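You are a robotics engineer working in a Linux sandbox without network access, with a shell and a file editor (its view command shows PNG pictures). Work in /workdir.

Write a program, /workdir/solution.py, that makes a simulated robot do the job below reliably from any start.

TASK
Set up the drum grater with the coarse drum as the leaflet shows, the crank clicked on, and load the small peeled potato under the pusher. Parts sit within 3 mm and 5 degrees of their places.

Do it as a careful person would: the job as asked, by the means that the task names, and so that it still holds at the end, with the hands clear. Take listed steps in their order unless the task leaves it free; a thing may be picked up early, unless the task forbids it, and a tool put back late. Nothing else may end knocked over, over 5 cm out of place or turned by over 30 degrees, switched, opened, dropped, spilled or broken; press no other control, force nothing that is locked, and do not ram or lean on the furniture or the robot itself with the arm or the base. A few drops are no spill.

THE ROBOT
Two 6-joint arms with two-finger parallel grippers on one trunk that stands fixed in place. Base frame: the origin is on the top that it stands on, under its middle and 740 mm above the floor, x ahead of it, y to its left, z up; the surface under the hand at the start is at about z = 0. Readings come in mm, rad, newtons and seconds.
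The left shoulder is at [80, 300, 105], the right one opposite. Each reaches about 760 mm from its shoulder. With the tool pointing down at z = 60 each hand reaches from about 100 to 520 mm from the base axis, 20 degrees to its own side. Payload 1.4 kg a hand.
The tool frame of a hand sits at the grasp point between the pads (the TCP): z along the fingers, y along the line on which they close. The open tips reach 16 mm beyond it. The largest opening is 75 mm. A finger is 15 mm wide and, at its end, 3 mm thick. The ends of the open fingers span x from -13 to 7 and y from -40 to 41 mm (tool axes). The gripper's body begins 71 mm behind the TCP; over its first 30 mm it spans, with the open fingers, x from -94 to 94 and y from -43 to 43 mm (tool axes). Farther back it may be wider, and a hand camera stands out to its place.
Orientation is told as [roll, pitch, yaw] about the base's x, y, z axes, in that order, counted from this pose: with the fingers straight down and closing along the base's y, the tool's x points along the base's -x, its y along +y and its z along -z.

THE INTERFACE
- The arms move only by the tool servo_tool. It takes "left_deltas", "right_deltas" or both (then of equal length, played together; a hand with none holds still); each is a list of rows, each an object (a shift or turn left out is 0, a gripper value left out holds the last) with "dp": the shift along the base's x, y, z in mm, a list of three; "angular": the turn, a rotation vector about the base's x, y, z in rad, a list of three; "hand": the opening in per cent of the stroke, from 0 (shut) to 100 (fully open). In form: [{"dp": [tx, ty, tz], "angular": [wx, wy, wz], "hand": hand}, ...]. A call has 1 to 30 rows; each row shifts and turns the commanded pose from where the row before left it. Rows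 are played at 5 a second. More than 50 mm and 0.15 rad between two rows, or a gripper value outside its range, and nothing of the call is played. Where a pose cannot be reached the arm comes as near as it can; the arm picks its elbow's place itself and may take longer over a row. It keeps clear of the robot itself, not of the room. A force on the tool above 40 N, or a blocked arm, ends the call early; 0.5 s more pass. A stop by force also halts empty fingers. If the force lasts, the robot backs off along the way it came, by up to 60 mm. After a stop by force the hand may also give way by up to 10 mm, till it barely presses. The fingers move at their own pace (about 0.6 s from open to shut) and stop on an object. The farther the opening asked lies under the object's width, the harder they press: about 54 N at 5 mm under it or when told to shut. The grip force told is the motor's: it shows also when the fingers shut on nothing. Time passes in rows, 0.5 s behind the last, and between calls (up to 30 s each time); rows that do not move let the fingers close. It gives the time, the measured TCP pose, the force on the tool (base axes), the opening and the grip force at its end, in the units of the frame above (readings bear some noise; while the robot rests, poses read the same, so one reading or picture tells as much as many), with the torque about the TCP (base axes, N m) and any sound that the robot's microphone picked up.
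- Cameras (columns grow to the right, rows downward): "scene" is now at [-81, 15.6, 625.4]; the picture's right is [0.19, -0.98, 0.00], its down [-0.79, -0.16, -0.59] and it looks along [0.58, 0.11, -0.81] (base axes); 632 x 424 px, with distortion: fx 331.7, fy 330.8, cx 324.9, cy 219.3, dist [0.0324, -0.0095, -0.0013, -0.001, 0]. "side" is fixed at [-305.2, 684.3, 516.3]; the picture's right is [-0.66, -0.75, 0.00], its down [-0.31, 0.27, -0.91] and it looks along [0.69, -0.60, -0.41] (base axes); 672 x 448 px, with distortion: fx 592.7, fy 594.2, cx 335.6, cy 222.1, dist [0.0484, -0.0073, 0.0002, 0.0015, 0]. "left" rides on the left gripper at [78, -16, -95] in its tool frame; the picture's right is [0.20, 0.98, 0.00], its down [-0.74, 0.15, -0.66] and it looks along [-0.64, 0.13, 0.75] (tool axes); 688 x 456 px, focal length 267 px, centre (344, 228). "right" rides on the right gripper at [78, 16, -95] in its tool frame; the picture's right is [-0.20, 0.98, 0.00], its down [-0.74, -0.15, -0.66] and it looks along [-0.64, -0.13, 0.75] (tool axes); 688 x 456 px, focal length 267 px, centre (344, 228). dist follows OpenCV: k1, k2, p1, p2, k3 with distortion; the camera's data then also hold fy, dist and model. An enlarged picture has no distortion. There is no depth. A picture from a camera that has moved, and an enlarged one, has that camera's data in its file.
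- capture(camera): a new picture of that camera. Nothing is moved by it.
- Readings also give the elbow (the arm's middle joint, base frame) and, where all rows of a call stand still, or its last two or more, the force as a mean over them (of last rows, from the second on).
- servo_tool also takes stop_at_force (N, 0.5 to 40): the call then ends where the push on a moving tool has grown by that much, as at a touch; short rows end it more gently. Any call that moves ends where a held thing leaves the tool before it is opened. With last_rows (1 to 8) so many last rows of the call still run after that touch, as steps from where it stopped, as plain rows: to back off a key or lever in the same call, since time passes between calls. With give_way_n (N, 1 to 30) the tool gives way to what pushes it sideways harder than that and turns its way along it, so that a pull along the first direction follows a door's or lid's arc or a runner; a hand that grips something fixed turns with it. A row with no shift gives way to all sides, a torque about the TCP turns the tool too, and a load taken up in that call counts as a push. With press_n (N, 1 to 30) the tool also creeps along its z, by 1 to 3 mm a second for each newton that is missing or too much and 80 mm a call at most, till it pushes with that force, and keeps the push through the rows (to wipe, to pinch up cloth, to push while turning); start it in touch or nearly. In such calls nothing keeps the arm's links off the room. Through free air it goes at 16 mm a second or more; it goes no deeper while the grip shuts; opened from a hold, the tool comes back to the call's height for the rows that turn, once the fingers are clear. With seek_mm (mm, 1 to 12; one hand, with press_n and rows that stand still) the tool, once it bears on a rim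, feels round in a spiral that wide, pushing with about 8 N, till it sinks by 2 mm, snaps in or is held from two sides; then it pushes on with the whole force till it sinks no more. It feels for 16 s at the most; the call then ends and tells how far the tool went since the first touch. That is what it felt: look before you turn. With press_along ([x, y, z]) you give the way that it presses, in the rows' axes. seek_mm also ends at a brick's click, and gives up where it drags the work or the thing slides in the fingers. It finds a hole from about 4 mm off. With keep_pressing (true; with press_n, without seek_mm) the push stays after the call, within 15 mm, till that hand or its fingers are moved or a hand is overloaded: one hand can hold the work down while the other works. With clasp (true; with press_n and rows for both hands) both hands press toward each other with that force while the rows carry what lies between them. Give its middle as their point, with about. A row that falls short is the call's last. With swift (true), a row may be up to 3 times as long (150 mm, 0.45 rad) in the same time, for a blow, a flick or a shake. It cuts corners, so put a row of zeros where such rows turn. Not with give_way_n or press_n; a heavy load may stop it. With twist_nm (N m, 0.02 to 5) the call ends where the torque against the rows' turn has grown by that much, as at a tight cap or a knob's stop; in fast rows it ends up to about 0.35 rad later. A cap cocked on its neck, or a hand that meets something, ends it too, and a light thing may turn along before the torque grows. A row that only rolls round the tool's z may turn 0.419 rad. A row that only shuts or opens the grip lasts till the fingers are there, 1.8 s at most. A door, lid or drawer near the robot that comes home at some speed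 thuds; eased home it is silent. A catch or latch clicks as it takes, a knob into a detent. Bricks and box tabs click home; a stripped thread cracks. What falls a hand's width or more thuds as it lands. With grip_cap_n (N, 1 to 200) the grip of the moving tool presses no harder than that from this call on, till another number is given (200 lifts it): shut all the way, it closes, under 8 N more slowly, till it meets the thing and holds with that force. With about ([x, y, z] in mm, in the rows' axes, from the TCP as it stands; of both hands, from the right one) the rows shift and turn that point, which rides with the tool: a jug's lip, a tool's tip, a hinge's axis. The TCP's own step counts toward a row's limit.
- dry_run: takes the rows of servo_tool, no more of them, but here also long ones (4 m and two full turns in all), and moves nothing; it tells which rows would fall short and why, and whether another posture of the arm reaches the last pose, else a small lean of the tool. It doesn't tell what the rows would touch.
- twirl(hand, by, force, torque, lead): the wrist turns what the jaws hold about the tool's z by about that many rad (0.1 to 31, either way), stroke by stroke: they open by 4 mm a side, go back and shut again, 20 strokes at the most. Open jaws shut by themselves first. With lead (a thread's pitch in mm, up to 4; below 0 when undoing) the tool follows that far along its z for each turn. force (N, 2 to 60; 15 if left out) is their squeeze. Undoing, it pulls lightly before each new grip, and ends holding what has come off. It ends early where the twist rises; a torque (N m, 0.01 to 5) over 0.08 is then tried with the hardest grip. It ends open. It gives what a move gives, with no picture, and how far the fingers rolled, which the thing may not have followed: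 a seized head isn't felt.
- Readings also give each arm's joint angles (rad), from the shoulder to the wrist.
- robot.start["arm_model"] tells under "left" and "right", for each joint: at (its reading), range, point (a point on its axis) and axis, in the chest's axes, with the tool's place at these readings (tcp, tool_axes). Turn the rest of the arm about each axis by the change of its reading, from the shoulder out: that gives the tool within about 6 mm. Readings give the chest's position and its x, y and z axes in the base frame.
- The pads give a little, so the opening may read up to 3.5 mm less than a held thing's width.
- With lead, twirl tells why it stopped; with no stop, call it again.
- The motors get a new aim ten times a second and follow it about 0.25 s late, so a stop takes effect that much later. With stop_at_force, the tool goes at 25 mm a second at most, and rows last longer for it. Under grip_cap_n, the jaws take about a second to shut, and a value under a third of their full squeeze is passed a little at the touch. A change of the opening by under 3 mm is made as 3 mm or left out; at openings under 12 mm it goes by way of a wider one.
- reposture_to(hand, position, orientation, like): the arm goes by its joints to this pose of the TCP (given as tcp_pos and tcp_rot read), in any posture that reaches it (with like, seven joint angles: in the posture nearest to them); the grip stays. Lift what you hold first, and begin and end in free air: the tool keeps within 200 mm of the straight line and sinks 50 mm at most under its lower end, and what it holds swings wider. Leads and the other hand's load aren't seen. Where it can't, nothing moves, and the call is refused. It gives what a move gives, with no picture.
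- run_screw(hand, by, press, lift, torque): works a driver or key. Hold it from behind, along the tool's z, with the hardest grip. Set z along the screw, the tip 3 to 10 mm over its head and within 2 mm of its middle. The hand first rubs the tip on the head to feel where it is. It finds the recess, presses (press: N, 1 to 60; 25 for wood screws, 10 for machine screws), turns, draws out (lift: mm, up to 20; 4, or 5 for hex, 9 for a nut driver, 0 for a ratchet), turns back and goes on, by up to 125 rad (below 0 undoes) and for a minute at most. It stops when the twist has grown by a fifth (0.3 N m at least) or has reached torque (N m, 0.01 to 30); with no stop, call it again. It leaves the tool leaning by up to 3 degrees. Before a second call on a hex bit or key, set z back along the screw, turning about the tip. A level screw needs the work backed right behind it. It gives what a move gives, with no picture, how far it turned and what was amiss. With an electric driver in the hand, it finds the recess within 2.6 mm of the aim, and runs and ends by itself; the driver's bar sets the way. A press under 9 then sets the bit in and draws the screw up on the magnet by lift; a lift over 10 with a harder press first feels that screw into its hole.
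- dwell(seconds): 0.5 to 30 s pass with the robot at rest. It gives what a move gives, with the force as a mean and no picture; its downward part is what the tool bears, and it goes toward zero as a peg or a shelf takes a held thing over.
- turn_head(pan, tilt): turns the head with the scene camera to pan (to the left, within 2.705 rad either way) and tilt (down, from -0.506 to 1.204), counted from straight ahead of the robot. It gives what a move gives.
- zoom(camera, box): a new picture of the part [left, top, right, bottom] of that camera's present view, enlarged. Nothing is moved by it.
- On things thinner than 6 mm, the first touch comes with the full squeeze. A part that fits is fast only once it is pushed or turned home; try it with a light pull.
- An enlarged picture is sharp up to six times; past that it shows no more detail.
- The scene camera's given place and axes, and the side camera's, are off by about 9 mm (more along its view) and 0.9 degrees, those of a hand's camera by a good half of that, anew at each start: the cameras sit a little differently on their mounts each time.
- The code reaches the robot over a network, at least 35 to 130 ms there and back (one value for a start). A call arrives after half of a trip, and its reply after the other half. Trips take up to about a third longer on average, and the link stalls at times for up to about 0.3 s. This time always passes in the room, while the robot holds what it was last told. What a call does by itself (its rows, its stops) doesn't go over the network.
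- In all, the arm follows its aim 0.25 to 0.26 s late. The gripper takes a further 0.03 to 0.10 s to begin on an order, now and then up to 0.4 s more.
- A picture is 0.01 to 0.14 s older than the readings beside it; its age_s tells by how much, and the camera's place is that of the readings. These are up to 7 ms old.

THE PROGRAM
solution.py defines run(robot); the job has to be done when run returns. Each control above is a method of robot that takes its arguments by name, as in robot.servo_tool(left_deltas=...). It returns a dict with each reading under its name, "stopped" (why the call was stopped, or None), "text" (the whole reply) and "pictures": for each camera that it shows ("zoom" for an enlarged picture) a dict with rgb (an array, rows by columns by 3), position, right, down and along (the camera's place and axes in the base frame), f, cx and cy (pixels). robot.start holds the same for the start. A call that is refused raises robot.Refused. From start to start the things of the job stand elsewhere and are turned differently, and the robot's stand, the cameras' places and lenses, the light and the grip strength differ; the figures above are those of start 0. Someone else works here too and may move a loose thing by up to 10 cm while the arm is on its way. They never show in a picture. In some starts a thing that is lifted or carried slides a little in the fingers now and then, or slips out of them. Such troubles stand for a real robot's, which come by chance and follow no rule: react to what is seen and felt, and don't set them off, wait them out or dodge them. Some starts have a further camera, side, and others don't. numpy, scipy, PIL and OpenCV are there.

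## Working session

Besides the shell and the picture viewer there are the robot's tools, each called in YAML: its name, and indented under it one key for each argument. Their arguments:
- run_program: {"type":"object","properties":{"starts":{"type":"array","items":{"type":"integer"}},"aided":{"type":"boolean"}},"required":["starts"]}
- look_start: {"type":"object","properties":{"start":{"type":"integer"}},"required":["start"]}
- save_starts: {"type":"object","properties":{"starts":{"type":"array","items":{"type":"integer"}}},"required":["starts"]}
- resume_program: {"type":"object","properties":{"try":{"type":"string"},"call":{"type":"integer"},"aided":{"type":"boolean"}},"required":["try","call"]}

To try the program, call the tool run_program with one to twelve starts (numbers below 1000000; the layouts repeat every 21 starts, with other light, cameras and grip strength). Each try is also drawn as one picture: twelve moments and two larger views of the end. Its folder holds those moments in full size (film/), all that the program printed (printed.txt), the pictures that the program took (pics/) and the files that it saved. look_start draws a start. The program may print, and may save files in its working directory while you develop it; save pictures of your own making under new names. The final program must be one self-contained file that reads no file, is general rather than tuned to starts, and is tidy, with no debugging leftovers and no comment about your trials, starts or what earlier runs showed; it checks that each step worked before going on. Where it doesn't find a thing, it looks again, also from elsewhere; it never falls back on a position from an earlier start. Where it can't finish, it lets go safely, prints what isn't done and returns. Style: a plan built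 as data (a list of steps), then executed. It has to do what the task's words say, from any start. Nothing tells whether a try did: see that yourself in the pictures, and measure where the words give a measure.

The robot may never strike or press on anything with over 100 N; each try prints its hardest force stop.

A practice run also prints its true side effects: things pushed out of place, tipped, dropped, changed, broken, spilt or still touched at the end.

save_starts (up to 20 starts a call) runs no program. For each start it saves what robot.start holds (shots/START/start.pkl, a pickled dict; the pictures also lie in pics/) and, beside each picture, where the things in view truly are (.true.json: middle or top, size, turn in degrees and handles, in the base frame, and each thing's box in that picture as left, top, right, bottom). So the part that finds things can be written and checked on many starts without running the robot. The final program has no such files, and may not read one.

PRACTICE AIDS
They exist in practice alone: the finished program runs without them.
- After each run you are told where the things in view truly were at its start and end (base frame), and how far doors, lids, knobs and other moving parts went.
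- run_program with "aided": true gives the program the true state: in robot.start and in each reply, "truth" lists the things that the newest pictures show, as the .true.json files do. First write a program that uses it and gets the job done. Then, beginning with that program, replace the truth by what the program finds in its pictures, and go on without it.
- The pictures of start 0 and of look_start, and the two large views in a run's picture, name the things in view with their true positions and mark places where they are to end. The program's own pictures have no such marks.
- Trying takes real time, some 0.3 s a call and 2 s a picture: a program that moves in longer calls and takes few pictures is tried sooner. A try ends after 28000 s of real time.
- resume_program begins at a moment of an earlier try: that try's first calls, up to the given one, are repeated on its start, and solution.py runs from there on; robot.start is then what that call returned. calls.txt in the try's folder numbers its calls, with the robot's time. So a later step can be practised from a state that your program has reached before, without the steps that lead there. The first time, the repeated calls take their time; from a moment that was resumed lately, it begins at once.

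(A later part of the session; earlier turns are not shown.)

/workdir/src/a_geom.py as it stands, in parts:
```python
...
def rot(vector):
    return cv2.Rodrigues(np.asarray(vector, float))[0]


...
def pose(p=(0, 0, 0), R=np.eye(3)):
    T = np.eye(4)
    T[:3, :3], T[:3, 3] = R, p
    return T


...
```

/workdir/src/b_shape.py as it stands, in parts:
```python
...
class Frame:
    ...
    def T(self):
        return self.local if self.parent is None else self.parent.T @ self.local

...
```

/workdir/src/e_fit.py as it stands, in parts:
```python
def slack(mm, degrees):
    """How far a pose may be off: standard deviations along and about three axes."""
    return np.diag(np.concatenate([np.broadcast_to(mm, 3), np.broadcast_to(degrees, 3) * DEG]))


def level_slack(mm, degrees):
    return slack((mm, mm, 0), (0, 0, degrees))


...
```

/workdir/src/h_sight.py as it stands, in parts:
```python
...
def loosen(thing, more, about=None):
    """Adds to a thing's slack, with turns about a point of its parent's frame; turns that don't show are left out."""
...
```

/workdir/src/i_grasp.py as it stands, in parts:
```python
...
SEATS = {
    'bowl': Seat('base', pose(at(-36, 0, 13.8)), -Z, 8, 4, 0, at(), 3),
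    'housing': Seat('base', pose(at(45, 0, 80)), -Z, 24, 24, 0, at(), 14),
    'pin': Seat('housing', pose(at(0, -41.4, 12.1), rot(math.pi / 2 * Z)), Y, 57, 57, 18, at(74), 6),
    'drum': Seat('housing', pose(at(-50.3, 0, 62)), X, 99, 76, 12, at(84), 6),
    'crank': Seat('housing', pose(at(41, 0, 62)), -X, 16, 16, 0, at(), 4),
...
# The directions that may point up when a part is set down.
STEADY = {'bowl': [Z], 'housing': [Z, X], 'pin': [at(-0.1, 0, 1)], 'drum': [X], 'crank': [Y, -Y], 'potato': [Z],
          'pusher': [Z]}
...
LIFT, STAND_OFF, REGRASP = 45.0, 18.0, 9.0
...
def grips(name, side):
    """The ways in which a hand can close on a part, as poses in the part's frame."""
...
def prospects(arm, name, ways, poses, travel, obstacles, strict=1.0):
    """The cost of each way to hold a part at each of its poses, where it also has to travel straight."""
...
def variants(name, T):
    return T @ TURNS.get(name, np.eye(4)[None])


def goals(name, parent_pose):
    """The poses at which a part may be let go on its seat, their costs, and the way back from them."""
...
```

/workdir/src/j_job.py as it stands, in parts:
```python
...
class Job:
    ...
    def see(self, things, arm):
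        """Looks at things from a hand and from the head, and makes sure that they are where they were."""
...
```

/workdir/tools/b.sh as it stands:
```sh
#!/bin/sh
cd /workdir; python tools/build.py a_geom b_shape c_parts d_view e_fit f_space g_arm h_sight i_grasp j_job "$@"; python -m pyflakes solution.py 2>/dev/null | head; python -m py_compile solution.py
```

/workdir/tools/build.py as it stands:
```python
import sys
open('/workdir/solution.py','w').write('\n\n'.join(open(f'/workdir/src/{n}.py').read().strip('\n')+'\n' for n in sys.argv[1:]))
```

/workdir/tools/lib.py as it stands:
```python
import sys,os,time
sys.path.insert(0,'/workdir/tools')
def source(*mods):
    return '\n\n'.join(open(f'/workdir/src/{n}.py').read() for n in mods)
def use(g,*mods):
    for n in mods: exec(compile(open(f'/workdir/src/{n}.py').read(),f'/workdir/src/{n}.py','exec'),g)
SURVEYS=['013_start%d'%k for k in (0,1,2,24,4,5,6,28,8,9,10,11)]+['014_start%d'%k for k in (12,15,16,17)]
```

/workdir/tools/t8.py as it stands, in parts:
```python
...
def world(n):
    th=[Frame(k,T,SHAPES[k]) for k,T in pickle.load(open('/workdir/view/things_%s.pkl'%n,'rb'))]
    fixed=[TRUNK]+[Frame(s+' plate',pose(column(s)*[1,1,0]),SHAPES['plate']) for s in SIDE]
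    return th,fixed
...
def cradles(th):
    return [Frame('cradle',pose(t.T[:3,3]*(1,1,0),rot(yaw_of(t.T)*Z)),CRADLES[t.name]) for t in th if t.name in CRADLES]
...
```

```bash
cd /workdir; cat src/j_job.py src/dev_r1.py src/dev_log.py tools/t8.py
```

```text
# ----------------------------------------------------------------------------
# Skills
# ----------------------------------------------------------------------------

# Postures that keep the right arm out of the head's view; the second bares what the first hides.
PARKED = np.array([[-1.65, -0.1, 1.55, 1.3, 0, 0], [-2.35, 0.25, 1.25, 1.4, 0, 0]])
SQUEEZE = {'potato': 5}
BASE_YAW = -90 * DEG            # the drum's side to the left, the crank's to the right, the pin's to the robot
BASE_REACH = (255, 320)         # how far ahead both hands get at all sides of the grater
SLIDING = slack((3, 1.2, 3), (2.5, 5, 2.5))


def miss(thing):
    """How far a part is from its seat: along its way, across it, and in angle."""
    seat = SEATS[thing.name]
    off = apply(seat.local, thing.shape.centre) - apply(thing.local, thing.shape.centre)
    along, R = off @ seat.way, seat.local[:3, :3].T @ thing.local[:3, :3]
    if thing.name in ROUND:
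        angle = math.acos(min(1, ROUND[thing.name] @ R @ ROUND[thing.name]))
    else:
        angle = min(np.linalg.norm(rotvec(R @ T[:3, :3])) for T in variants(thing.name, np.eye(4)))
    return along, np.linalg.norm(off - along * seat.way), angle


class Job:
    def __init__(self, robot):
        self.body = Body(robot)
        self.sight, self.arms = Sight(self.body), self.body.arms
        self.grips = {}

    # Moving about

    def obstacles(self, arm, *apart):
        other = self.arms[OTHER[arm.side]]
        things = [*self.sight.things, *self.sight.plates, *self.sight.cradles.values(), TRUNK, other.hand, other.links]
        return [t for t in things if t is not arm.held and t not in apart]

    def travel(self, arm, q):
        load = apply(arm.held.local, arm.held.shape.skin(14)) if arm.held else np.zeros((0, 3))
        path = Space(arm.side, arm.opening, self.obstacles(arm), load, arm.shy).route(arm.q, q)
        if path is None:
            raise Trouble('the %s arm finds no free way' % arm.side)
        for posture in path:
            self.body.play({arm: arm.along_joints(posture)})

    def park(self, *arms, posture=0):
        for arm in arms:
            q = PARKED[posture] * (-SIDE[arm.side], 1, 1, 1, 1, 1)
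            if np.abs(q - arm.q).max() > 0.1:
                self.travel(arm, q)

    def unfold(self):
        """Raises both hands clear of whatever lies under them, and swings them aside."""
        paths = {}
        for arm in self.arms.values():
            H = arm.hand.T
            across = np.cross(Z, unit((H[:3, 3] - column(arm.side)) * [1, 1, 0]))
            if H[2, 3] < 200:
                paths[arm] = arm.along_line(nudged(H, np.concatenate([(220 - H[2, 3]) * Z, -0.45 * across])), 14)
        if paths:
            self.body.play(paths)
        self.body.play({arm: arm.along_joints(PARKED[0] * (-SIDE[side], 1, 1, 1, 1, 1))
                        for side, arm in self.arms.items()})
        self.sight.calibrate_hands()

    def take_stock(self, wanted):
        """Looks over the whole table, a second time with the arms elsewhere if a wanted thing is missing."""
        for posture in range(len(PARKED)):
            self.park(*self.arms.values(), posture=posture)
            if not set(self.sight.survey()) & set(wanted):
                break
        self.park(*self.arms.values())

    # Looking

    def see(self, things, arm):
        """Looks at things from a hand and from the head, and makes sure that they are where they were."""
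        around = [t for t in self.sight.things if t not in things
                  and (t.name in ('board', 'base') or t.parent and t.parent is not arm.hand and t.name != 'potato')]
        if np.linalg.norm(arm.hand.slack[:3], 2) > 5:
            self.sight.look(things, [self.sight.head, arm.camera], around, wide=True)
        fit = self.sight.look(things, [self.sight.head, arm.camera], around)
        for thing in things:
            if all(seen is not thing for _, seen in fit.pairs):
                raise Trouble('the %s is not where it was' % thing.name)
        return fit

    # Handling

    def reach(self, arm, thing, grip, within=1.6):
        """Brings the fingers to their places on a thing, by eye."""
        self.body.fingers([arm], grip.opening, 20)
        self.travel(arm, arm.solve(thing.T @ grip.local @ pose(-grip.back * Z)))
        self.grips[arm] = grip
        if self.sight.turns_out_otherwise(thing, self.see([thing], arm)):
            raise Trouble('the %s lies the other way round' % thing.name)
        for back in (grip.back - 12, 0, 0):
            T = thing.T @ grip.local @ pose(-back * Z)
            if gap(arm.hand.T, T)[0] < within:
                break
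            self.body.settle(arm, T)
            self.see([thing], arm)

    def close_on(self, arm, thing, grip, force):
        self.body.fingers([arm], 0, force)
        if not grip.width - 5 < arm.opening < grip.width + 4:
            raise Trouble('the fingers did not close on the %s' % thing.name)

    def pick(self, arm, thing, grip):
        self.reach(arm, thing, grip)
        self.close_on(arm, thing, grip, SQUEEZE.get(thing.name, 200))
        thing.attach(arm.hand)
        thing.slack, arm.held = np.zeros((6, 6)), thing
        self.body.line(arm, shifted(arm.hand.T, LIFT * Z), 5)
        self.check_hold(arm)

    def check_hold(self, arm, *others):
        """Looks how the part lies in the fingers, for it may have slid."""
        loosen(arm.held, SLIDING, at())
        return self.see([arm.held, *others], arm)

    def let_go(self, arm, parent=None):
        thing, grip = arm.held, self.grips[arm]
        arm.held = None
        self.body.relax(arm)
        self.body.fingers([arm], grip.opening, 20)
        if thing:
            thing.attach(parent)
            thing.slack = np.zeros((6, 6))
            loosen(thing, slack(2, 2.5))
        self.withdraw(arm)

    def withdraw(self, arm):
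        grip = self.grips.pop(arm)
        self.body.line(arm, arm.hand.T @ pose(-grip.back * Z), 6)

    def as_held(self, arm):
        return self.grips[arm]._replace(local=inv(arm.held.local))

    def put_down(self, arm, T):
        """Sets the held part down at T."""
        thing = arm.held
        self.travel(arm, arm.solve(shifted(T, LIFT * Z) @ inv(thing.local)))
        self.check_hold(arm)
        self.body.line(arm, shifted(T, 7 * Z) @ inv(thing.local), 5)
        lead = apply(thing.local, thing.shape.centre)
        self.body.advance(arm, shifted(T, -7 * Z) @ inv(thing.local), -Z, lead, lambda left: 2, lambda left: 0.5)
        self.let_go(arm)
        loosen(thing, level_slack(5, 8))
        self.see([thing], arm)

    def free_spots(self, thing):
        """A few places, far apart, where a thing can be set down."""
        radius, spots = np.linalg.norm(np.sort(thing.shape.half)[1:]) + 8, []
        others = [t for t in self.sight.things + self.sight.plates + [TRUNK] if t is not thing and t.name != 'board']
        grid = [at(x, y) for x in range(110, 440, 25) for y in range(-480, 481, 25)]
        grid = np.array([spot + self.sight.level(spot) * Z for spot in grid])
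        room = np.min([t.shape.height_over(apply(inv(t.T), grid + 15 * Z), 200) for t in others], 0)
        for spot in grid[np.argsort(-np.minimum(room, 120) + 0.1 * np.abs(grid[:, 1]))][:(room > radius).sum()]:
            if len(spots) < 5 and all(np.linalg.norm(spot - s) > 130 for s in spots) and self.sight.is_bare(spot, radius):
                spots.append(spot)
        if thing.name == 'housing' and thing.T[2, 2] > 0.99:
            spots.append(at(*thing.centre[:2], self.sight.level(thing.centre)))
        return spots

    def fetch(self, name):
        """Gets a part into a hand in such a way that it can go to its seat; gives the arm."""
        for _ in range(4):
            thing, parent = self.sight[name], self.sight[SEATS[name].on]
            self.sight.note_cradle(thing)
            obstacles = {arm: self.obstacles(arm, thing) for arm in self.arms.values()}
            arm, grip, start, rest = choose(thing, parent.T, obstacles, lambda: self.free_spots(thing))
            thing.attach(None, start)
            self.pick(arm, thing, grip)
            if rest is None:
                return arm
            self.put_down(arm, rest)
            self.park(arm)
        raise Trouble('no grip on the %s leads to its place' % name)

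    def insert(self, arm):
        """Brings the held part before its seat, lines it up by eye and feels it in; gives how far short it ends."""
        thing = arm.held
        seat, parent = SEATS[thing.name], self.sight[SEATS[thing.name].on]
        ends, extra, back = goals(thing.name, parent.T)
        cost = prospects(arm, thing.name, [self.as_held(arm)], ends, back, self.obstacles(arm), 0.3)[:, 0] + extra
        if not np.isfinite(cost.min()):
            raise Trouble('the %s lies askew in the fingers' % thing.name)
        end = inv(parent.T) @ ends[cost.argmin()]

        def hand_at(distance):
            return parent.T @ shifted(end, (seat.short - distance) * seat.way) @ inv(thing.local)

        def lead():
            return apply(thing.local, seat.lead)

        self.travel(arm, arm.solve(hand_at(seat.clear + STAND_OFF)))
        self.check_hold(arm, parent)
        for attempt in range(3):
            for distance in (10, 5, 5, 5):
                self.body.settle(arm, hand_at(seat.touch + distance), lead(), parent.T[:3, :3] @ seat.way)
                self.see([thing, parent], arm)
                T = hand_at(seat.touch + distance)
                off = np.linalg.norm(np.cross(apply(T, lead()) - apply(arm.hand.T, lead()), parent.T[:3, :3] @ seat.way))
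                LOG.append('off %.1f %.1f' % (off, gap(T, arm.hand.T)[1] / DEG))  # DEV
                if distance < 10 and off < 1.0 and gap(T, arm.hand.T)[1] < 1.5 * DEG:
                    break
            over = 0 if seat.short else 5
            entry = seat.touch - seat.short + over
            left = self.body.advance(arm, hand_at(seat.short - over), parent.T[:3, :3] @ seat.way, lead(),
                                     lambda d: min(3, seat.push) if d > entry - 5 else seat.push,
                                     lambda d: 1.0 if d > entry else 0.3) - over
            LOG.append('left %.1f' % left)  # DEV
            if left < max(4, 0.5 * (seat.touch - seat.short)):
                return left
            self.body.line(arm, shifted(arm.hand.T, -10 * parent.T[:3, :3] @ seat.way), 4)
            self.check_hold(arm, parent)
        raise Trouble('the %s does not go in' % thing.name)

    def bear_on(self, thing, sides=SIDE):
        """Brings the fingertips of a hand just before the place where a part is pushed home; gives the arm."""
        seat, poses = SEATS[thing.name], variants(thing.name, thing.T)
        way = thing.parent.T[:3, :3] @ seat.way
        travel = max(0, miss(thing)[0]) * way
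        costs = {side: prospects(self.arms[side], thing.name, pushes(thing.name, side), poses, travel,
                                 self.obstacles(self.arms[side], thing)) for side in sides}
        side = min(sides, key=lambda s: costs[s].min())
        if not np.isfinite(costs[side].min()):
            raise Trouble('no hand can push on the %s' % thing.name)
        start, k = np.unravel_index(costs[side].argmin(), costs[side].shape)
        thing.attach(thing.parent, poses[start])
        grip = pushes(thing.name, side)[k]
        self.reach(self.arms[side], thing, grip._replace(local=shifted(grip.local, -5 * way @ thing.T[:3, :3])))
        return self.arms[side]

    def push(self, arm, thing, force):
        """Pushes a part along its way till it goes no farther; gives how far the fingertips went after the touch."""
        way = thing.parent.T[:3, :3] @ SEATS[thing.name].way
        lead = apply(inv(arm.hand.T), apply(thing.T, self.grips[arm].point) - 5 * way)
        length = 5 + max(0, miss(thing)[0]) + 8
        return length - 5 - self.body.advance(arm, shifted(arm.hand.T, length * way), way, lead,
                                              lambda d: force, lambda d: 0.7)

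    def stop_pushing(self, arm, thing):
        way = thing.parent.T[:3, :3] @ SEATS[thing.name].way
        self.body.relax(arm)
        self.body.line(arm, shifted(arm.hand.T, -5 * way), 3)
        self.withdraw(arm)

    def inspect(self, arm, thing, travel=0.0):
        """Looks where a part has got to on its seat."""
        seat = SEATS[thing.name]
        thing.local = shifted(thing.local, travel * seat.way)
        loosen(thing, slack(0.5 + 2.5 * np.abs(seat.way), 1))
        self.see([thing, thing.parent], arm)
        LOG.append('miss %.1f %.1f %.1f' % (miss(thing)[0], miss(thing)[1], miss(thing)[2] / DEG))  # DEV
        return miss(thing)

    # The steps

    def base_way(self, base):
        """Poses through which the base can slide and turn to stand well for the work."""
        others = [t for t in self.sight.things + self.sight.plates + [TRUNK] if base not in t.lineage()]
        here, yaw = base.T[:3, 3], yaw_of(base.T)
        rim = base.shape.solids[0].corners[:24] * (1, 1, 0)
        rim = np.concatenate([np.linspace(rim, np.roll(rim, 1, 0), 7).reshape(-1, 3)[::2] + h * Z for h in (5, 30)])

        def room(poses):
            points = apply(np.array(poses), rim).reshape(-1, 3)
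            return np.min([t.shape.height_over(apply(inv(t.T), points)) for t in others], 0).reshape(len(poses), -1).min(1)

        def leg(a, b, yaw_a, yaw_b):
            count = int(max(np.linalg.norm(b - a) / 9, abs(yaw_b - yaw_a) / (9 * DEG))) + 1
            return [pose(a + t * (b - a), rot((yaw_a + t * (yaw_b - yaw_a)) * Z)) for t in np.arange(1, count + 1) / count]

        grid = here + np.array([at(x, y) for x in range(-120, 121, 8) for y in range(-104, 105, 8)])
        free = room([pose(spot, rot(BASE_YAW * Z)) for spot in grid])
        cost = (np.abs(grid[:, 0] - np.clip(grid[:, 0], *BASE_REACH)) + 3 * np.maximum(0, 22 - free)
                + 0.15 * np.linalg.norm(grid - here, axis=1) + np.where(free > 6, 0, 1e3))
        there, swing = grid[cost.argmin()], wrap(BASE_YAW - yaw)
        if abs(swing) < 12 * DEG and np.linalg.norm(there - here) < 28:
            return []
        best, least = None, room([base.T])[0] - 1
        for pivot in grid[np.argsort(np.linalg.norm(grid - here, axis=1) + np.linalg.norm(grid - there, axis=1))][:400:3]:
            for end in (yaw + swing, yaw + swing - math.copysign(2 * math.pi, swing))[:1 + (abs(swing) > 2.4)]:
                turning = leg(pivot, pivot, yaw, end)
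                way = leg(here, pivot, yaw, yaw) + turning + leg(pivot, there, end, end)
                worth = min(room(turning).min(), 16) - 0.12 * len(way)
                if (best is None or worth > best[0]) and room(way).min() > min(least, 5):
                    best = worth, way
        if best is None:
            raise Trouble('there is no room to turn the base')
        return best[1]

    def set_base(self):
        """Slides the base round by its post, most of its weight taken off."""
        base = self.sight['base']
        for _ in range(5):
            way, choices = self.base_way(base), []
            if not way:
                return
            for side, arm in self.arms.items():
                ways = [g for g in grips('base', side) if g.local[2, 2] < -0.75]
                cost = prospects(arm, 'base', ways, np.array([base.T] + way), at(), self.obstacles(arm, base))
                for grip, along in zip(ways, cost.T):
                    count = int(np.cumprod(np.isfinite(along)).sum())
                    choices.append((count - 0.5 * along[:count].max(initial=0), count, side, grip))
            _, count, side, grip = max(choices, key=lambda choice: choice[0])
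            if count < 2:
                raise Trouble('no hand can take the base by its post')
            arm = self.arms[side]
            self.reach(arm, base, grip, 2.5)
            self.close_on(arm, base, grip, 200)
            held = inv(base.T) @ arm.hand.T
            lift = wrench_at(arm.hand.T, apply(base.T, at(35)), 7 * Z)
            try:
                self.body.drag(arm, [T @ held for T in way[:count - 1] + way[count - 2:count - 1]],
                               lift * (1, 1, 1, 0, 0, 0), [0, 1, 5], np.array([12, 12, 1200]))
            finally:
                T = arm.hand.T @ inv(held)
                base.local = pose(T[:3, 3] * (1, 1, 0), rot(yaw_of(T) * Z))
                loosen(base, level_slack(4, 4))
            self.let_go(arm)
            self.see([base], arm)
            self.park(arm)
        raise Trouble('the base does not come round')

    def fit(self, name):
        """Puts a part on its seat."""
        arm = self.fetch(name)
        thing, seat = arm.held, SEATS[name]
        self.insert(arm)
        self.let_go(arm, self.sight[seat.on])
        if name == 'potato':
            thing.local = pose(seat.local[:3, 3], thing.local[:3, :3])
        else:
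            self.inspect(arm, thing)
        self.park(arm)

    def push_home(self, name, force):
        thing = self.sight[name]
        arm = self.bear_on(thing)
        travel = self.push(arm, thing, force)
        self.stop_pushing(arm, thing)
        self.inspect(arm, thing, min(travel, miss(thing)[0]))
        self.park(arm)
def run(robot):
    TALK[0]=robot=Talk(robot)
    try:
        job=Job(robot); job.unfold()
        say('mounts',[np.round(step_to(camera_mount(a.side),a.camera.local)*[1,1,1,57,57,57],1) for a in job.arms.values()])
        job.take_stock(['base',*SEATS])
        job.set_base()
        job.fit('bowl'); job.fit('housing'); job.fit('pin'); job.push_home('pin',7); job.fit('drum'); job.push_home('drum',7)
    except Exception:
        say(traceback.format_exc()); print(traceback.format_exc()[-600:])
    say('end')
import time, traceback, pickle
class Talk:
    def __init__(s,robot): s.r=robot; s.start=robot.start; s.Refused=robot.Refused; s.n=0; s.truth={t['name']:t for t in robot.start.get('truth',[])}; s.t=0
    def __getattr__(s,name):
        def f(**k):
            r=getattr(s.r,name)(**k); s.n+=1; s.t=r.get('time_s',s.t)
            odd=[l for l in r['text'].split('\n') if l and not l.startswith(('time_s','left_','right_','chest','head pan','truth')) and 'joints allow' not in l]
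            if odd and name not in('capture','zoom'): LOG.append('<<%d %s>>'%(s.n,' | '.join(odd)[:300]))
            for t in r.get('truth',[]): s.truth[t['name']]=t
            return r
        return f
FILE=open('log.txt','w'); T0=time.time(); TALK=[None]; DEPTH=[0]; COUNT=[0]
def flush():
    if LOG: FILE.write('  '*DEPTH[0]+'. '+' '.join(map(str,LOG))+'\n'); LOG.clear(); FILE.flush()
def say(*a):
    flush(); FILE.write('  '*DEPTH[0]+'[%d %.0fs %.0fr] '%(TALK[0].n,TALK[0].t,time.time()-T0)+' '.join(map(str,a))+'\n'); FILE.flush()
def brief(x):
    if isinstance(x,Arm): return x.side
    if isinstance(x,Frame): return x.name
    if isinstance(x,Grip): return 'grip(%s w%d back%d)'%(np.round(x.point),x.width,x.back)
    if isinstance(x,(str,int,float)): return str(x)
    return ''
def traced(cls,name):
    f=getattr(cls,name)
    def g(self,*a,**k):
        say(name,*map(brief,a)); DEPTH[0]+=1
        try: return f(self,*a,**k)
        except Trouble as e: say('TROUBLE',e); raise
        finally: flush(); DEPTH[0]-=1
    setattr(cls,name,g)
for n in 'take_stock pick put_down insert bear_on push set_base fit push_home let_go swing click recover brace'.split():
    if hasattr(Job,n): traced(Job,n)
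def draw(view,things,scenery,tag):
    im=np.clip(view.rgb,0,255).astype(np.uint8)[...,::-1].copy()
    for t,ok in things:
        for p in Trace(view,t,scenery,260).pixels: cv2.circle(im,tuple(np.rint(p*16).astype(int).tolist()),10,(255,0,255) if ok else (0,255,255),-1,cv2.LINE_AA,4)
    cv2.imwrite('v%03d_%s.jpg'%(COUNT[0],tag),im,[cv2.IMWRITE_JPEG_QUALITY,88])
_match=match
def match(frames,scenery,views,things,around):
    allf=list(dict.fromkeys([g for f in [*frames,*scenery] for g in f.lineage()])); ix=allf.index
    def sh(f):
        if f.shape is None: return None
        if isinstance(f.shape,Balls): return ('balls',f.shape.centres,f.shape.radii)
        if f.name.endswith('hand'): return ('hand',f.name.split()[0],round(2*np.abs(f.shape.solids[5].corners[:,1]).min()))
        return ('shape',[k for k,v in SHAPES.items() if v is f.shape][0])
    pickle.dump(dict(frames=[(f.name,f.local,f.slack,ix(f.parent) if f.parent else None,sh(f)) for f in allf],free=list(map(ix,frames)),scenery=list(map(ix,scenery)),
        things=list(map(ix,things)),around=list(map(ix,around)),truth=dict(TALK[0].truth),
        views=[(ix(v.camera),v.f,v.middle+0.5,v.white,cv2.imencode('.jpg',v.rgb,[cv2.IMWRITE_JPEG_QUALITY,97,cv2.IMWRITE_JPEG_SAMPLING_FACTOR,cv2.IMWRITE_JPEG_SAMPLING_FACTOR_444])[1]) for v in views]),open('look%03d.pkl'%COUNT[0],'wb'))
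    return _match(frames,scenery,views,things,around)
_look=Sight.look
def look(self,things,cameras,around=(),wide=False):
    COUNT[0]+=1; before={f:f.T for f in [*things,*cameras]}
    views=[]; cu=self.close_up
    def close_up(c,t):
        v=cu(c,t)
        if v: views.append(v)
        return v
    self.close_up=close_up
    try: fit=_look(self,things,cameras,around,wide)
    finally: del self.close_up
    out=[]
    for v in views:
        draw(v,[(t,(v,t) in fit.pairs) for t in [*things,*around]],self.scenery(),v.camera.name)
        out.append(v.camera.name[0]+':'+','.join('%s%d'%(t.name[:3],100*s) for (w,t),s in fit.support.items() if w is v))
    c=cameras[-1]
    moved=['%s %.1f/%.1f'%(t.name[:3],np.linalg.norm(apply(inv(before[c])@before[t],t.shape.centre)-apply(inv(c.T)@t.T,t.shape.centre)),gap(inv(before[c])@before[t],inv(c.T)@t.T)[1]/DEG) for t in things[:2]]
    say('look',COUNT[0],*out,'|',*moved)
    pickle.dump(dict(call=TALK[0].n,things=[(t.name,t.T,t.parent and t.parent.name) for t in self.things],arms={a.side:(a.q,a.opening,a.camera.T,a.offset) for a in self.arms},head=self.head.T),open('state%03d.pkl'%COUNT[0],'wb'))
    return fit
Sight.look=look
_survey=Sight.survey
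def survey(self):
    r=_survey(self); COUNT[0]+=1; draw(self.view,[(t,1) for t in self.things],self.scenery(),'survey'); say('survey',COUNT[0],'missing',r,[(t.name[:3],np.round(t.centre).astype(int).tolist()) for t in self.things if t.name not in FLAT[:2]])
    return r
Sight.survey=survey
from lib import *
import pickle
use(globals(),'a_geom','b_shape','c_parts','d_view','e_fit','f_space','g_arm','h_sight','i_grasp')
def world(n):
    th=[Frame(k,T,SHAPES[k]) for k,T in pickle.load(open('/workdir/view/things_%s.pkl'%n,'rb'))]
    fixed=[TRUNK]+[Frame(s+' plate',pose(column(s)*[1,1,0]),SHAPES['plate']) for s in SIDE]
    return th,fixed
def describe(side,H):
    q,room=inverse(side,H)
    return 'z%s x%s room %.2f'%(np.round(H[:3,2],1),np.round(H[:3,0],1),room)
A=collections.namedtuple('A','side shy'); ARMS=[A(s,0) for s in SIDE]
def cradles(th):
    return [Frame('cradle',pose(t.T[:3,3]*(1,1,0),rot(yaw_of(t.T)*Z)),CRADLES[t.name]) for t in th if t.name in CRADLES]
if __name__=='__main__':
  for n,bx in itertools.product(sys.argv[1].split(','),map(float,sys.argv[2:])):
    th,fixed=world(n); get=lambda k:[t for t in th if t.name==k][0]
    fixed+=cradles(th)
    y=np.mean([t.T[1,3] for t in th if t.name=='board'])
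    get('base').local=pose((bx,y,0),rot(-Z*math.pi/2)); short=[]
    for name,seat in SEATS.items():
        if not any(t.name==name for t in th): continue
        thing=get(name); P=get(seat.on).T; t0=time.time(); line=''
        for leg in range(4):
            obs={s:[t for t in th if t is not thing]+fixed for s in ARMS}
            try: arm,g,start,rest=choose(thing,P,obs,lambda:[at(*thing.centre[:2],np.round(apply(thing.T,thing.shape.corners)[:,2].min(),-1)),at(120,150),at(120,-150)])
            except Trouble as e: line+=str(e); short.append(name+' NONE'); break
            side=arm.side; short.append(('%s '%name[:3] if leg==0 else '>')+side[0]+('%.1f'%(LOG[-1][1]+LOG[-1][2]) if rest is None else '%.1f'%LOG[-1][1]))
            line+=' %s %s w%d %s cost %s'%(side,np.round(g.point),g.width,describe(side,start@g.local),np.round(LOG[-1],1))
            if rest is None:
                ends,extra,back=goals(name,P); c=prospects(arm,name,[g],ends,back,obs[arm])[:,0]+extra
                line+='\n        -> '+describe(side,ends[c.argmin()]@g.local)+' extra %.1f'%extra[c.argmin()]; break
            thing.local=rest; line+='\n        rest at %s'%np.round(thing.centre)
        thing.local=P@seat.local
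        if os.environ.get('V'): print('  ',name,line,'%.1fs'%(time.time()-t0))
    print(n,bx,round(y),' '.join(short),flush=True)
```

```bash
cd /workdir; ls runs | tail; ls shots; ls runs/019_start1 | head -30; cat > tools/t10.py <<'E'
from t8 import *
n=sys.argv[1]; name=sys.argv[2]
th,fixed=world(n); get=lambda k:[t for t in th if t.name==k][0]
fixed+=cradles(th)
y=np.mean([t.T[1,3] for t in th if t.name=='board'])
get('base').local=pose((float(sys.argv[3]),y,0),rot(-Z*math.pi/2))
for k,seat in SEATS.items():
    if k==name: break
    get(k).local=get(seat.on).T@seat.local
thing=get(name); P=get(SEATS[name].on).T
print([(t.name,np.round(t.centre)) for t in th]); print(np.round(thing.T,2))
obs=[t for t in th if t is not thing]+fixed
for arm in ARMS:
    ways=grips(name,arm.side); starts=variants(name,thing.T); ends,extra,back=goals(name,P)
    f=prospects(arm,name,ways,starts,LIFT*Z,obs); l=(prospects(arm,name,ways,ends,back,obs)+extra[:,None])
    print(arm.side,len(ways),'first ok',np.isfinite(f.min(0)).sum(),'last ok',np.isfinite(l.min(0)).sum())
    for k,w in enumerate(ways):
        if np.isfinite(f[:,k].min()) or np.isfinite(l[:,k].min()):
            print('  ',np.round(w.point),'z',np.round(w.local[:3,2],2),'x',np.round(w.local[:3,0],1),'first %.1f last %.1f'%(f[:,k].min(),l[:,k].min()))
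E
export OMP_NUM_THREADS=1; cd tools; python t10.py 1 pin 255
```

```text
014_start16
014_start17
015_start0
015_start1
016_start0
017_start0
018_start0
018_start1
019_start0
019_start1
0
1
10
11
12
13
14
15
16
17
18
19
2
20
21
22
23
24
25
26
27
28
29
30
31
32
33
34
35
36
37
38
39
4
5
6
8
9
calls.txt
film
film.png
log.txt
pics
printed.txt
solution.py
state002.pkl
state003.pkl
state004.pkl
state005.pkl
state006.pkl
state007.pkl
state008.pkl
state009.pkl
state010.pkl
state011.pkl
state012.pkl
state013.pkl
state014.pkl
state015.pkl
state016.pkl
state017.pkl
state018.pkl
state019.pkl
state020.pkl
state021.pkl
state022.pkl
state023.pkl
state024.pkl
[('board', array([ 300., -377.,    5.])), ('board', array([308., 124.,   5.])), ('leaflet', array([553., 140., 136.])), ('leaflet', array([ 561., -322.,  136.])), ('base', array([ 255., -126.,   52.])), ('drum', array([254.,  68.,  38.])), ('fine drum', array([358.,  67.,  40.])), ('pusher', array([ 354., -475.,   47.])), ('potato', array([173.,  69.,  21.])), ('crank', array([ 245., -434.,   19.])), ('pin', array([ 230., -309.,   33.])), ('housing', array([ 255., -170.,  158.])), ('bowl', array([255., -90.,  37.]))]
[[ 9.3000e-01  2.0000e-02 -3.6000e-01  1.9532e+02]
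 [-3.0000e-02  1.0000e+00 -1.0000e-02 -3.0763e+02]
 [ 3.6000e-01  2.0000e-02  9.3000e-01  1.9740e+01]
 [ 0.0000e+00  0.0000e+00  0.0000e+00  1.0000e+00]]
left 242 first ok 0 last ok 34
   [9. 0. 0.] z [ 0.77  0.   -0.64] x [-0.6  0.  -0.8] first inf last 2.6
   [9. 0. 0.] z [ 0.77  0.   -0.64] x [-0.6  0.  -0.8] first inf last 2.9
   [9. 0. 0.] z [ 0.64  0.   -0.77] x [-0.8  0.  -0.6] first inf last 3.1
   [9. 0. 0.] z [ 0.64  0.   -0.77] x [-0.8  0.  -0.6] first inf last 3.3
   [9. 0. 0.] z [ 0.34  0.   -0.94] x [0.9 0.  0.3] first inf last 2.7
   [9. 0. 0.] z [ 0.34  0.   -0.94] x [0.9 0.  0.3] first inf last 3.0
   [9. 0. 0.] z [ 0.17  0.   -0.98] x [1.  0.  0.2] first inf last 2.4
   [9. 0. 0.] z [ 0.17  0.   -0.98] x [1.  0.  0.2] first inf last 2.6
   [9. 0. 0.] z [ 0.  0. -1.] x [1. 0. 0.] first inf last 2.7
   [9. 0. 0.] z [ 0.  0. -1.] x [1. 0. 0.] first inf last 2.9
   [9. 0. 0.] z [-0.17  0.   -0.98] x [ 1.   0.  -0.2] first inf last 3.7
   [9. 0. 0.] z [-0.17  0.    0.98] x [1.  0.  0.2] first inf last 3.7
   [9. 0. 0.] z [-0.  0.  1.] x [1. 0. 0.] first inf last 2.7
   [9. 0. 0.] z [-0.  0.  1.] x [1. 0. 0.] first inf last 2.9
   [9. 0. 0.] z [0.17 0.   0.98] x [ 1.   0.  -0.2] first inf last 2.4
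   [9. 0. 0.] z [0.17 0.   0.98] x [ 1.   0.  -0.2] first inf last 2.6
   [9. 0. 0.] z [0.34 0.   0.94] x [ 0.9  0.  -0.3] first inf last 2.7
   [9. 0. 0.] z [0.34 0.   0.94] x [ 0.9  0.  -0.3] first inf last 3.0
   [9. 0. 0.] z [0.64 0.   0.77] x [-0.8  0.   0.6] first inf last 3.1
   [9. 0. 0.] z [0.64 0.   0.77] x [-0.8  0.   0.6] first inf last 3.3
   [9. 0. 0.] z [0.77 0.   0.64] x [-0.6  0.   0.8] first inf last 2.6
   [9. 0. 0.] z [0.77 0.   0.64] x [-0.6  0.   0.8] first inf last 2.9
   [6. 0. 0.] z [ 0.77  0.   -0.64] x [-0.6  0.  -0.8] first inf last 3.3
   [6. 0. 0.] z [ 0.5   0.   -0.87] x [-0.9  0.  -0.5] first inf last 3.2
   [6. 0. 0.] z [ 0.34  0.   -0.94] x [0.9 0.  0.3] first inf last 3.3
   [6. 0. 0.] z [ 0.17  0.   -0.98] x [1.  0.  0.2] first inf last 2.8
   [6. 0. 0.] z [ 0.  0. -1.] x [1. 0. 0.] first inf last 3.0
   [6. 0. 0.] z [-0.17  0.   -0.98] x [ 1.   0.  -0.2] first inf last 3.3
   [6. 0. 0.] z [-0.17  0.    0.98] x [1.  0.  0.2] first inf last 3.3
   [6. 0. 0.] z [-0.  0.  1.] x [1. 0. 0.] first inf last 3.0
   [6. 0. 0.] z [0.17 0.   0.98] x [ 1.   0.  -0.2] first inf last 2.8
   [6. 0. 0.] z [0.34 0.   0.94] x [ 0.9  0.  -0.3] first inf last 3.3
   [6. 0. 0.] z [0.5  0.   0.87] x [-0.9  0.   0.5] first inf last 3.2
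   [6. 0. 0.] z [0.77 0.   0.64] x [-0.6  0.   0.8] first inf last 3.3
right 242 first ok 6 last ok 6
   [9. 0. 0.] z [ 0.77  0.   -0.64] x [-0.6  0.  -0.8] first inf last 3.0
   [9. 0. 0.] z [ 0.77  0.   -0.64] x [-0.6  0.  -0.8] first inf last 3.3
   [9. 0. 0.] z [0.77 0.   0.64] x [-0.6  0.   0.8] first inf last 3.0
   [9. 0. 0.] z [0.77 0.   0.64] x [-0.6  0.   0.8] first inf last 3.3
   [6. 0. 0.] z [ 0.77  0.   -0.64] x [-0.6  0.  -0.8] first inf last 3.7
   [6. 0. 0.] z [0.77 0.   0.64] x [-0.6  0.   0.8] first inf last 3.7
   [52.  0.  0.] z [-0.34  0.   -0.94] x [-0.9  0.   0.3] first 3.3 last inf
   [52.  0.  0.] z [-0.5   0.   -0.87] x [-0.9  0.   0.5] first 2.9 last inf
   [52.  0.  0.] z [-0.64  0.   -0.77] x [-0.8  0.   0.6] first 3.6 last inf
   [52.  0.  0.] z [-0.64  0.    0.77] x [-0.8  0.  -0.6] first 3.6 last inf
   [52.  0.  0.] z [-0.5   0.    0.87] x [-0.9  0.  -0.5] first 2.9 last inf
   [52.  0.  0.] z [-0.34  0.    0.94] x [-0.9  0.  -0.3] first 3.3 last inf
```

View /workdir/shots/1/pics/000_scene.png

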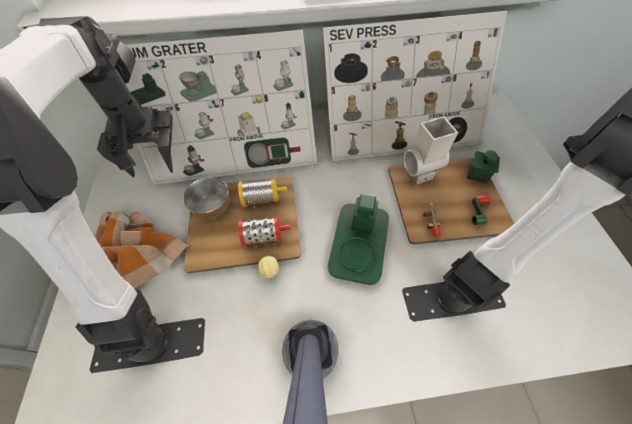

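```bash
cd /workdir; sed -i "s/'pin': \[at(-0.1, 0, 1)\], 'drum': \[X\]/'pin': [Z], 'drum': [X]/" src/i_grasp.py; grep -n "STEADY =" src/i_grasp.py; export OMP_NUM_THREADS=1; cd tools; time V=1 python t8.py 1 255;  python t8.py 24,5,6 255 300
```

```text
44:STEADY = {'bowl': [Z], 'housing': [Z, X], 'pin': [Z], 'drum': [X], 'crank': [Y, -Y], 'potato': [Z],
   bowl  left [48.  0. 36.] w2 z[ 0.4 -0.4 -0.9] x[-0.8  0.4 -0.5] room 0.89 cost [1.1 1.2 1.2]
        -> z[ 0.3 -0.4 -0.9] x[-0.7  0.6 -0.5] room 1.07 extra 0.0 0.4s
   housing  left [  0.   0. 140.] w54 z[ 0.2 -1.   0. ] x[ 0. -0. -1.] room 0.63 cost [1.3 1.3 1.1]
        -> z[ 0. -1.  0.] x[ 0.  0. -1.] room 0.84 extra 0.0 3.6s
   pin  right [52.  0.  0.] w7 z[ 0.  0. -1.] x[-1.  0. -0.] room 0.54 cost [ 2.9  3.3 20. ]
        rest at [ 120. -150.    9.] left [9. 0. 0.] w18 z[-0.  -0.2 -1. ] x[ 0.2  1.  -0.2] room 0.38 cost [2.9 4.  3.7]
        -> z[-0.2 -0.9 -0.3] x[ 1.  -0.2 -0.1] room 0.33 extra 0.0 9.1s
   drum  left [4. 0. 0.] w59 z[ 0.  -0.6 -0.8] x[ 0.   0.8 -0.6] room 0.61 cost [2.5 2.6 2.4]
        -> z[ 0.7 -0.6 -0.4] x[ 0.6  0.8 -0.3] room 0.83 extra 0.0 1.8s
   crank  right [ 44.   0. -52.] w21 z[ 0.   0.1 -1. ] x[0.  1.  0.1] room 0.54 cost [2.9 3.  4.6]
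        -> z[ 0.3  0.1 -0.9] x[-0.   1.   0.1] room 0.38 extra 1.9 4.7s
   potato  right [0. 0. 0.] w46 z[ 0.   0.4 -0.9] x[ 0.  -0.9 -0.4] room 0.98 cost [2.1 2.3 3.4]
        -> z[ 0.8  0.5 -0.3] x[-0.3 -0.2 -0.9] room 0.54 extra 0.5 2.5s
   pusher  right [ 0.  0. 69.] w29 z[ 0.9  0.  -0.5] x[-0.5 -0.  -0.9] room 0.56 cost [1.6 1.6 1.6]
        -> z[ 0.8  0.4 -0.5] x[-0.4 -0.2 -0.9] room 0.64 extra 0.0 3.9s
1 255.0 -126 bow l2.4 hou l2.4 pin r3.3 >l7.7 dru l5.0 cra r7.6 pot r5.7 pus r3.2
24 255.0 -125 bow l2.3 hou r1.1 >l2.4 pin r3.0 >l7.7 dru l5.0 cra r7.4 pot r5.4 pus r3.3
24 300.0 -125 bow l2.3 hou r2.3 pin r3.1 >l7.2 dru l4.7 cra r7.2 pot r4.6 pus r3.4
5 255.0 -129 bow l2.3 hou r1.8 >l2.3 pin r2.9 >l7.7 dru l5.1 cra r7.2 pot r5.2
5 300.0 -129 bow l2.3 hou r1.3 >r2.7 pin r2.9 >l7.2 dru l4.8 cra r7.0 pot r4.5
6 255.0 -136 bow l2.3 hou r3.6 >l2.4 pin r4.2 >l6.2 dru l5.0 cra r7.4 pot l5.8 pus r3.3
6 300.0 -136 bow l2.3 hou r6.5 pin r3.0 >l7.1 dru l4.7 cra r7.2 pot l5.5 pus r3.4
real	0m26.320s
user	0m25.150s
sys	0m1.026s
```

```bash
cd /workdir; python - <<'E'
import re
p='src/j_job.py'; s=open(p).read()
s=s.replace("loosen(thing, level_slack(5, 8))\n        self.see([thing], arm)","loosen(thing, slack((5, 5, 2), (4, 4, 8)))\n        self.see([thing], arm)")
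open(p,'w').write(s)
E
tools/b.sh dev_log dev_r1; cat tools/log.sh
```

```text
#!/bin/sh
# log.sh run start [from-pattern] [width]
sed -n "/${3:-mounts}/,\$p" /workdir/runs/$1_start$2/log.txt | grep -v '^ *[~^]*$' | grep -v '^  File\|^    [a-z~^].*(\|^    try' | cut -c1-${4:-230}
```

run_program:
  starts: [0,1]

```text
start 0: the program ran to its end; ended at 561 s after 429 calls; force stops 0; side effects: none; picture: runs/020_start0/film.png
truly, at the start (base frame, mm): drum grater base middle [289.0, 38.0, 52.0], turned 10.0 degrees; small steel bowl middle [406.0, 346.0, 35.0], turned -90.0 degrees; grater housing middle [433.0, -146.0, 88.0], turned -128.0 degrees; locking pin middle [282.0, -155.0, 31.0], turned -79.0 degrees; coarse grating drum middle [303.0, 216.0, 41.0], turned 91.0 degrees; small peeled potato middle [190.0, 336.0, 20.0], turned 83.0 degrees; potato pusher middle [398.0, -300.0, 47.0], turned -83.0 degrees; grater crank middle [315.0, -275.0, 21.0], turned 7.0 degrees; fine grating drum middle [408.0, 216.0, 41.0], turned 91.0 degrees; drum board middle [358.0, 274.0, 12.0], turned -90.0 degrees; housing board middle [361.0, -211.0, 13.0], turned -83.0 degrees; drum grater leaflet middle [602.0, 294.0, 133.0], turned -93.0 degrees; sev press leaflet middle [607.0, -173.0, 133.0], turned -90.0 degrees; orange napkin middle [324.0, 519.0, 17.0], its own corners [[425.0, 587.0, 1.0], [378.0, 512.0, 1.0], [258.0, 430.0, 1.0], [213.0, 533.0, 1.0]], 28% lying open
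truly, at the end (base frame, mm): drum grater base middle [270.0, 32.0, 52.0], turned -89.0 degrees; small steel bowl middle [270.0, 66.0, 38.0], turned -163.0 degrees; grater housing middle [271.0, -12.0, 158.0], turned -90.0 degrees; locking pin middle [265.0, -13.0, 91.0], turned -91.0 degrees; coarse grating drum middle [270.0, -17.0, 141.0], turned 0.0 degrees; small peeled potato middle [190.0, 336.0, 20.0], turned 83.0 degrees; potato pusher middle [398.0, -300.0, 47.0], turned -83.0 degrees; grater crank middle [315.0, -275.0, 21.0], turned 7.0 degrees; orange napkin middle [324.0, 519.0, 17.0], its own corners [[425.0, 587.0, 1.0], [378.0, 512.0, 1.0], [258.0, 430.0, 1.0], [213.0, 533.0, 1.0]], 28% lying open

start 1: the program ran to its end; ended at 515 s after 410 calls; force stops 0; side effects: none; picture: runs/020_start1/film.png
truly, at the start (base frame, mm): drum grater base middle [211.0, -136.0, 52.0], turned -21.0 degrees; small steel bowl middle [356.0, 196.0, 35.0], turned -90.0 degrees; grater housing middle [375.0, -325.0, 88.0], turned -78.0 degrees; locking pin middle [231.0, -310.0, 31.0], turned -88.0 degrees; coarse grating drum middle [253.0, 66.0, 41.0], turned 90.0 degrees; small peeled potato middle [173.0, 69.0, 23.0], turned -172.0 degrees; potato pusher middle [354.0, -474.0, 47.0], turned -118.0 degrees; grater crank middle [244.0, -433.0, 21.0], turned -2.0 degrees; orange napkin middle [274.0, 369.0, 17.0], its own corners [[375.0, 437.0, 1.0], [328.0, 362.0, 1.0], [208.0, 280.0, 1.0], [163.0, 383.0, 1.0]], 28% lying open; drum grater leaflet middle [549.0, 140.0, 133.0], turned -89.0 degrees; drum board middle [308.0, 124.0, 12.0], turned -90.0 degrees; fine grating drum middle [358.0, 66.0, 41.0], turned 90.0 degrees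; housing board middle [300.0, -376.0, 13.0], turned -92.0 degrees
truly, at the end (base frame, mm): drum grater base middle [254.0, -124.0, 52.0], turned -90.0 degrees; small steel bowl middle [254.0, -89.0, 38.0], turned -106.0 degrees; grater housing middle [255.0, -168.0, 158.0], turned -90.0 degrees; locking pin middle [233.0, -169.0, 91.0], turned -88.0 degrees; coarse grating drum middle [253.0, 66.0, 41.0], turned 90.0 degrees; small peeled potato middle [173.0, 69.0, 23.0], turned -172.0 degrees; potato pusher middle [354.0, -474.0, 47.0], turned -118.0 degrees; grater crank middle [244.0, -433.0, 21.0], turned -2.0 degrees; fine grating drum middle [358.0, 66.0, 41.0], turned 90.0 degrees; housing board middle [300.0, -376.0, 13.0], turned -92.0 degrees; drum board middle [308.0, 124.0, 12.0], turned -90.0 degrees; sev press leaflet middle [557.0, -323.0, 133.0], turned -90.0 degrees
in'); job.push_home('pin',7); job.fit('drum'); job.push_home('drum',7)
                                         ~~~~~~~^^^^^^^
  File "solution.py", line 2131, in g
    try: return f(self,*a,**k)
                ~^^^^^^^^^^^^^
  File "solution.py", line 2093, in fit
    self.inspect(arm, thing)
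    ~~~~~~~~~~~~^^^^^^^^^^^^
  File "solution.py", line 2011, in inspect
    self.see([thing, thing.parent], arm)
    ~~~~~~~~^^^^^^^^^^^^^^^^^^^^^^^^^^^^
  File "solution.py", line 1841, in see
    raise Trouble('the %s is not where it was' % thing.name)
<run_path>.Trouble: the pin is not where it was
```

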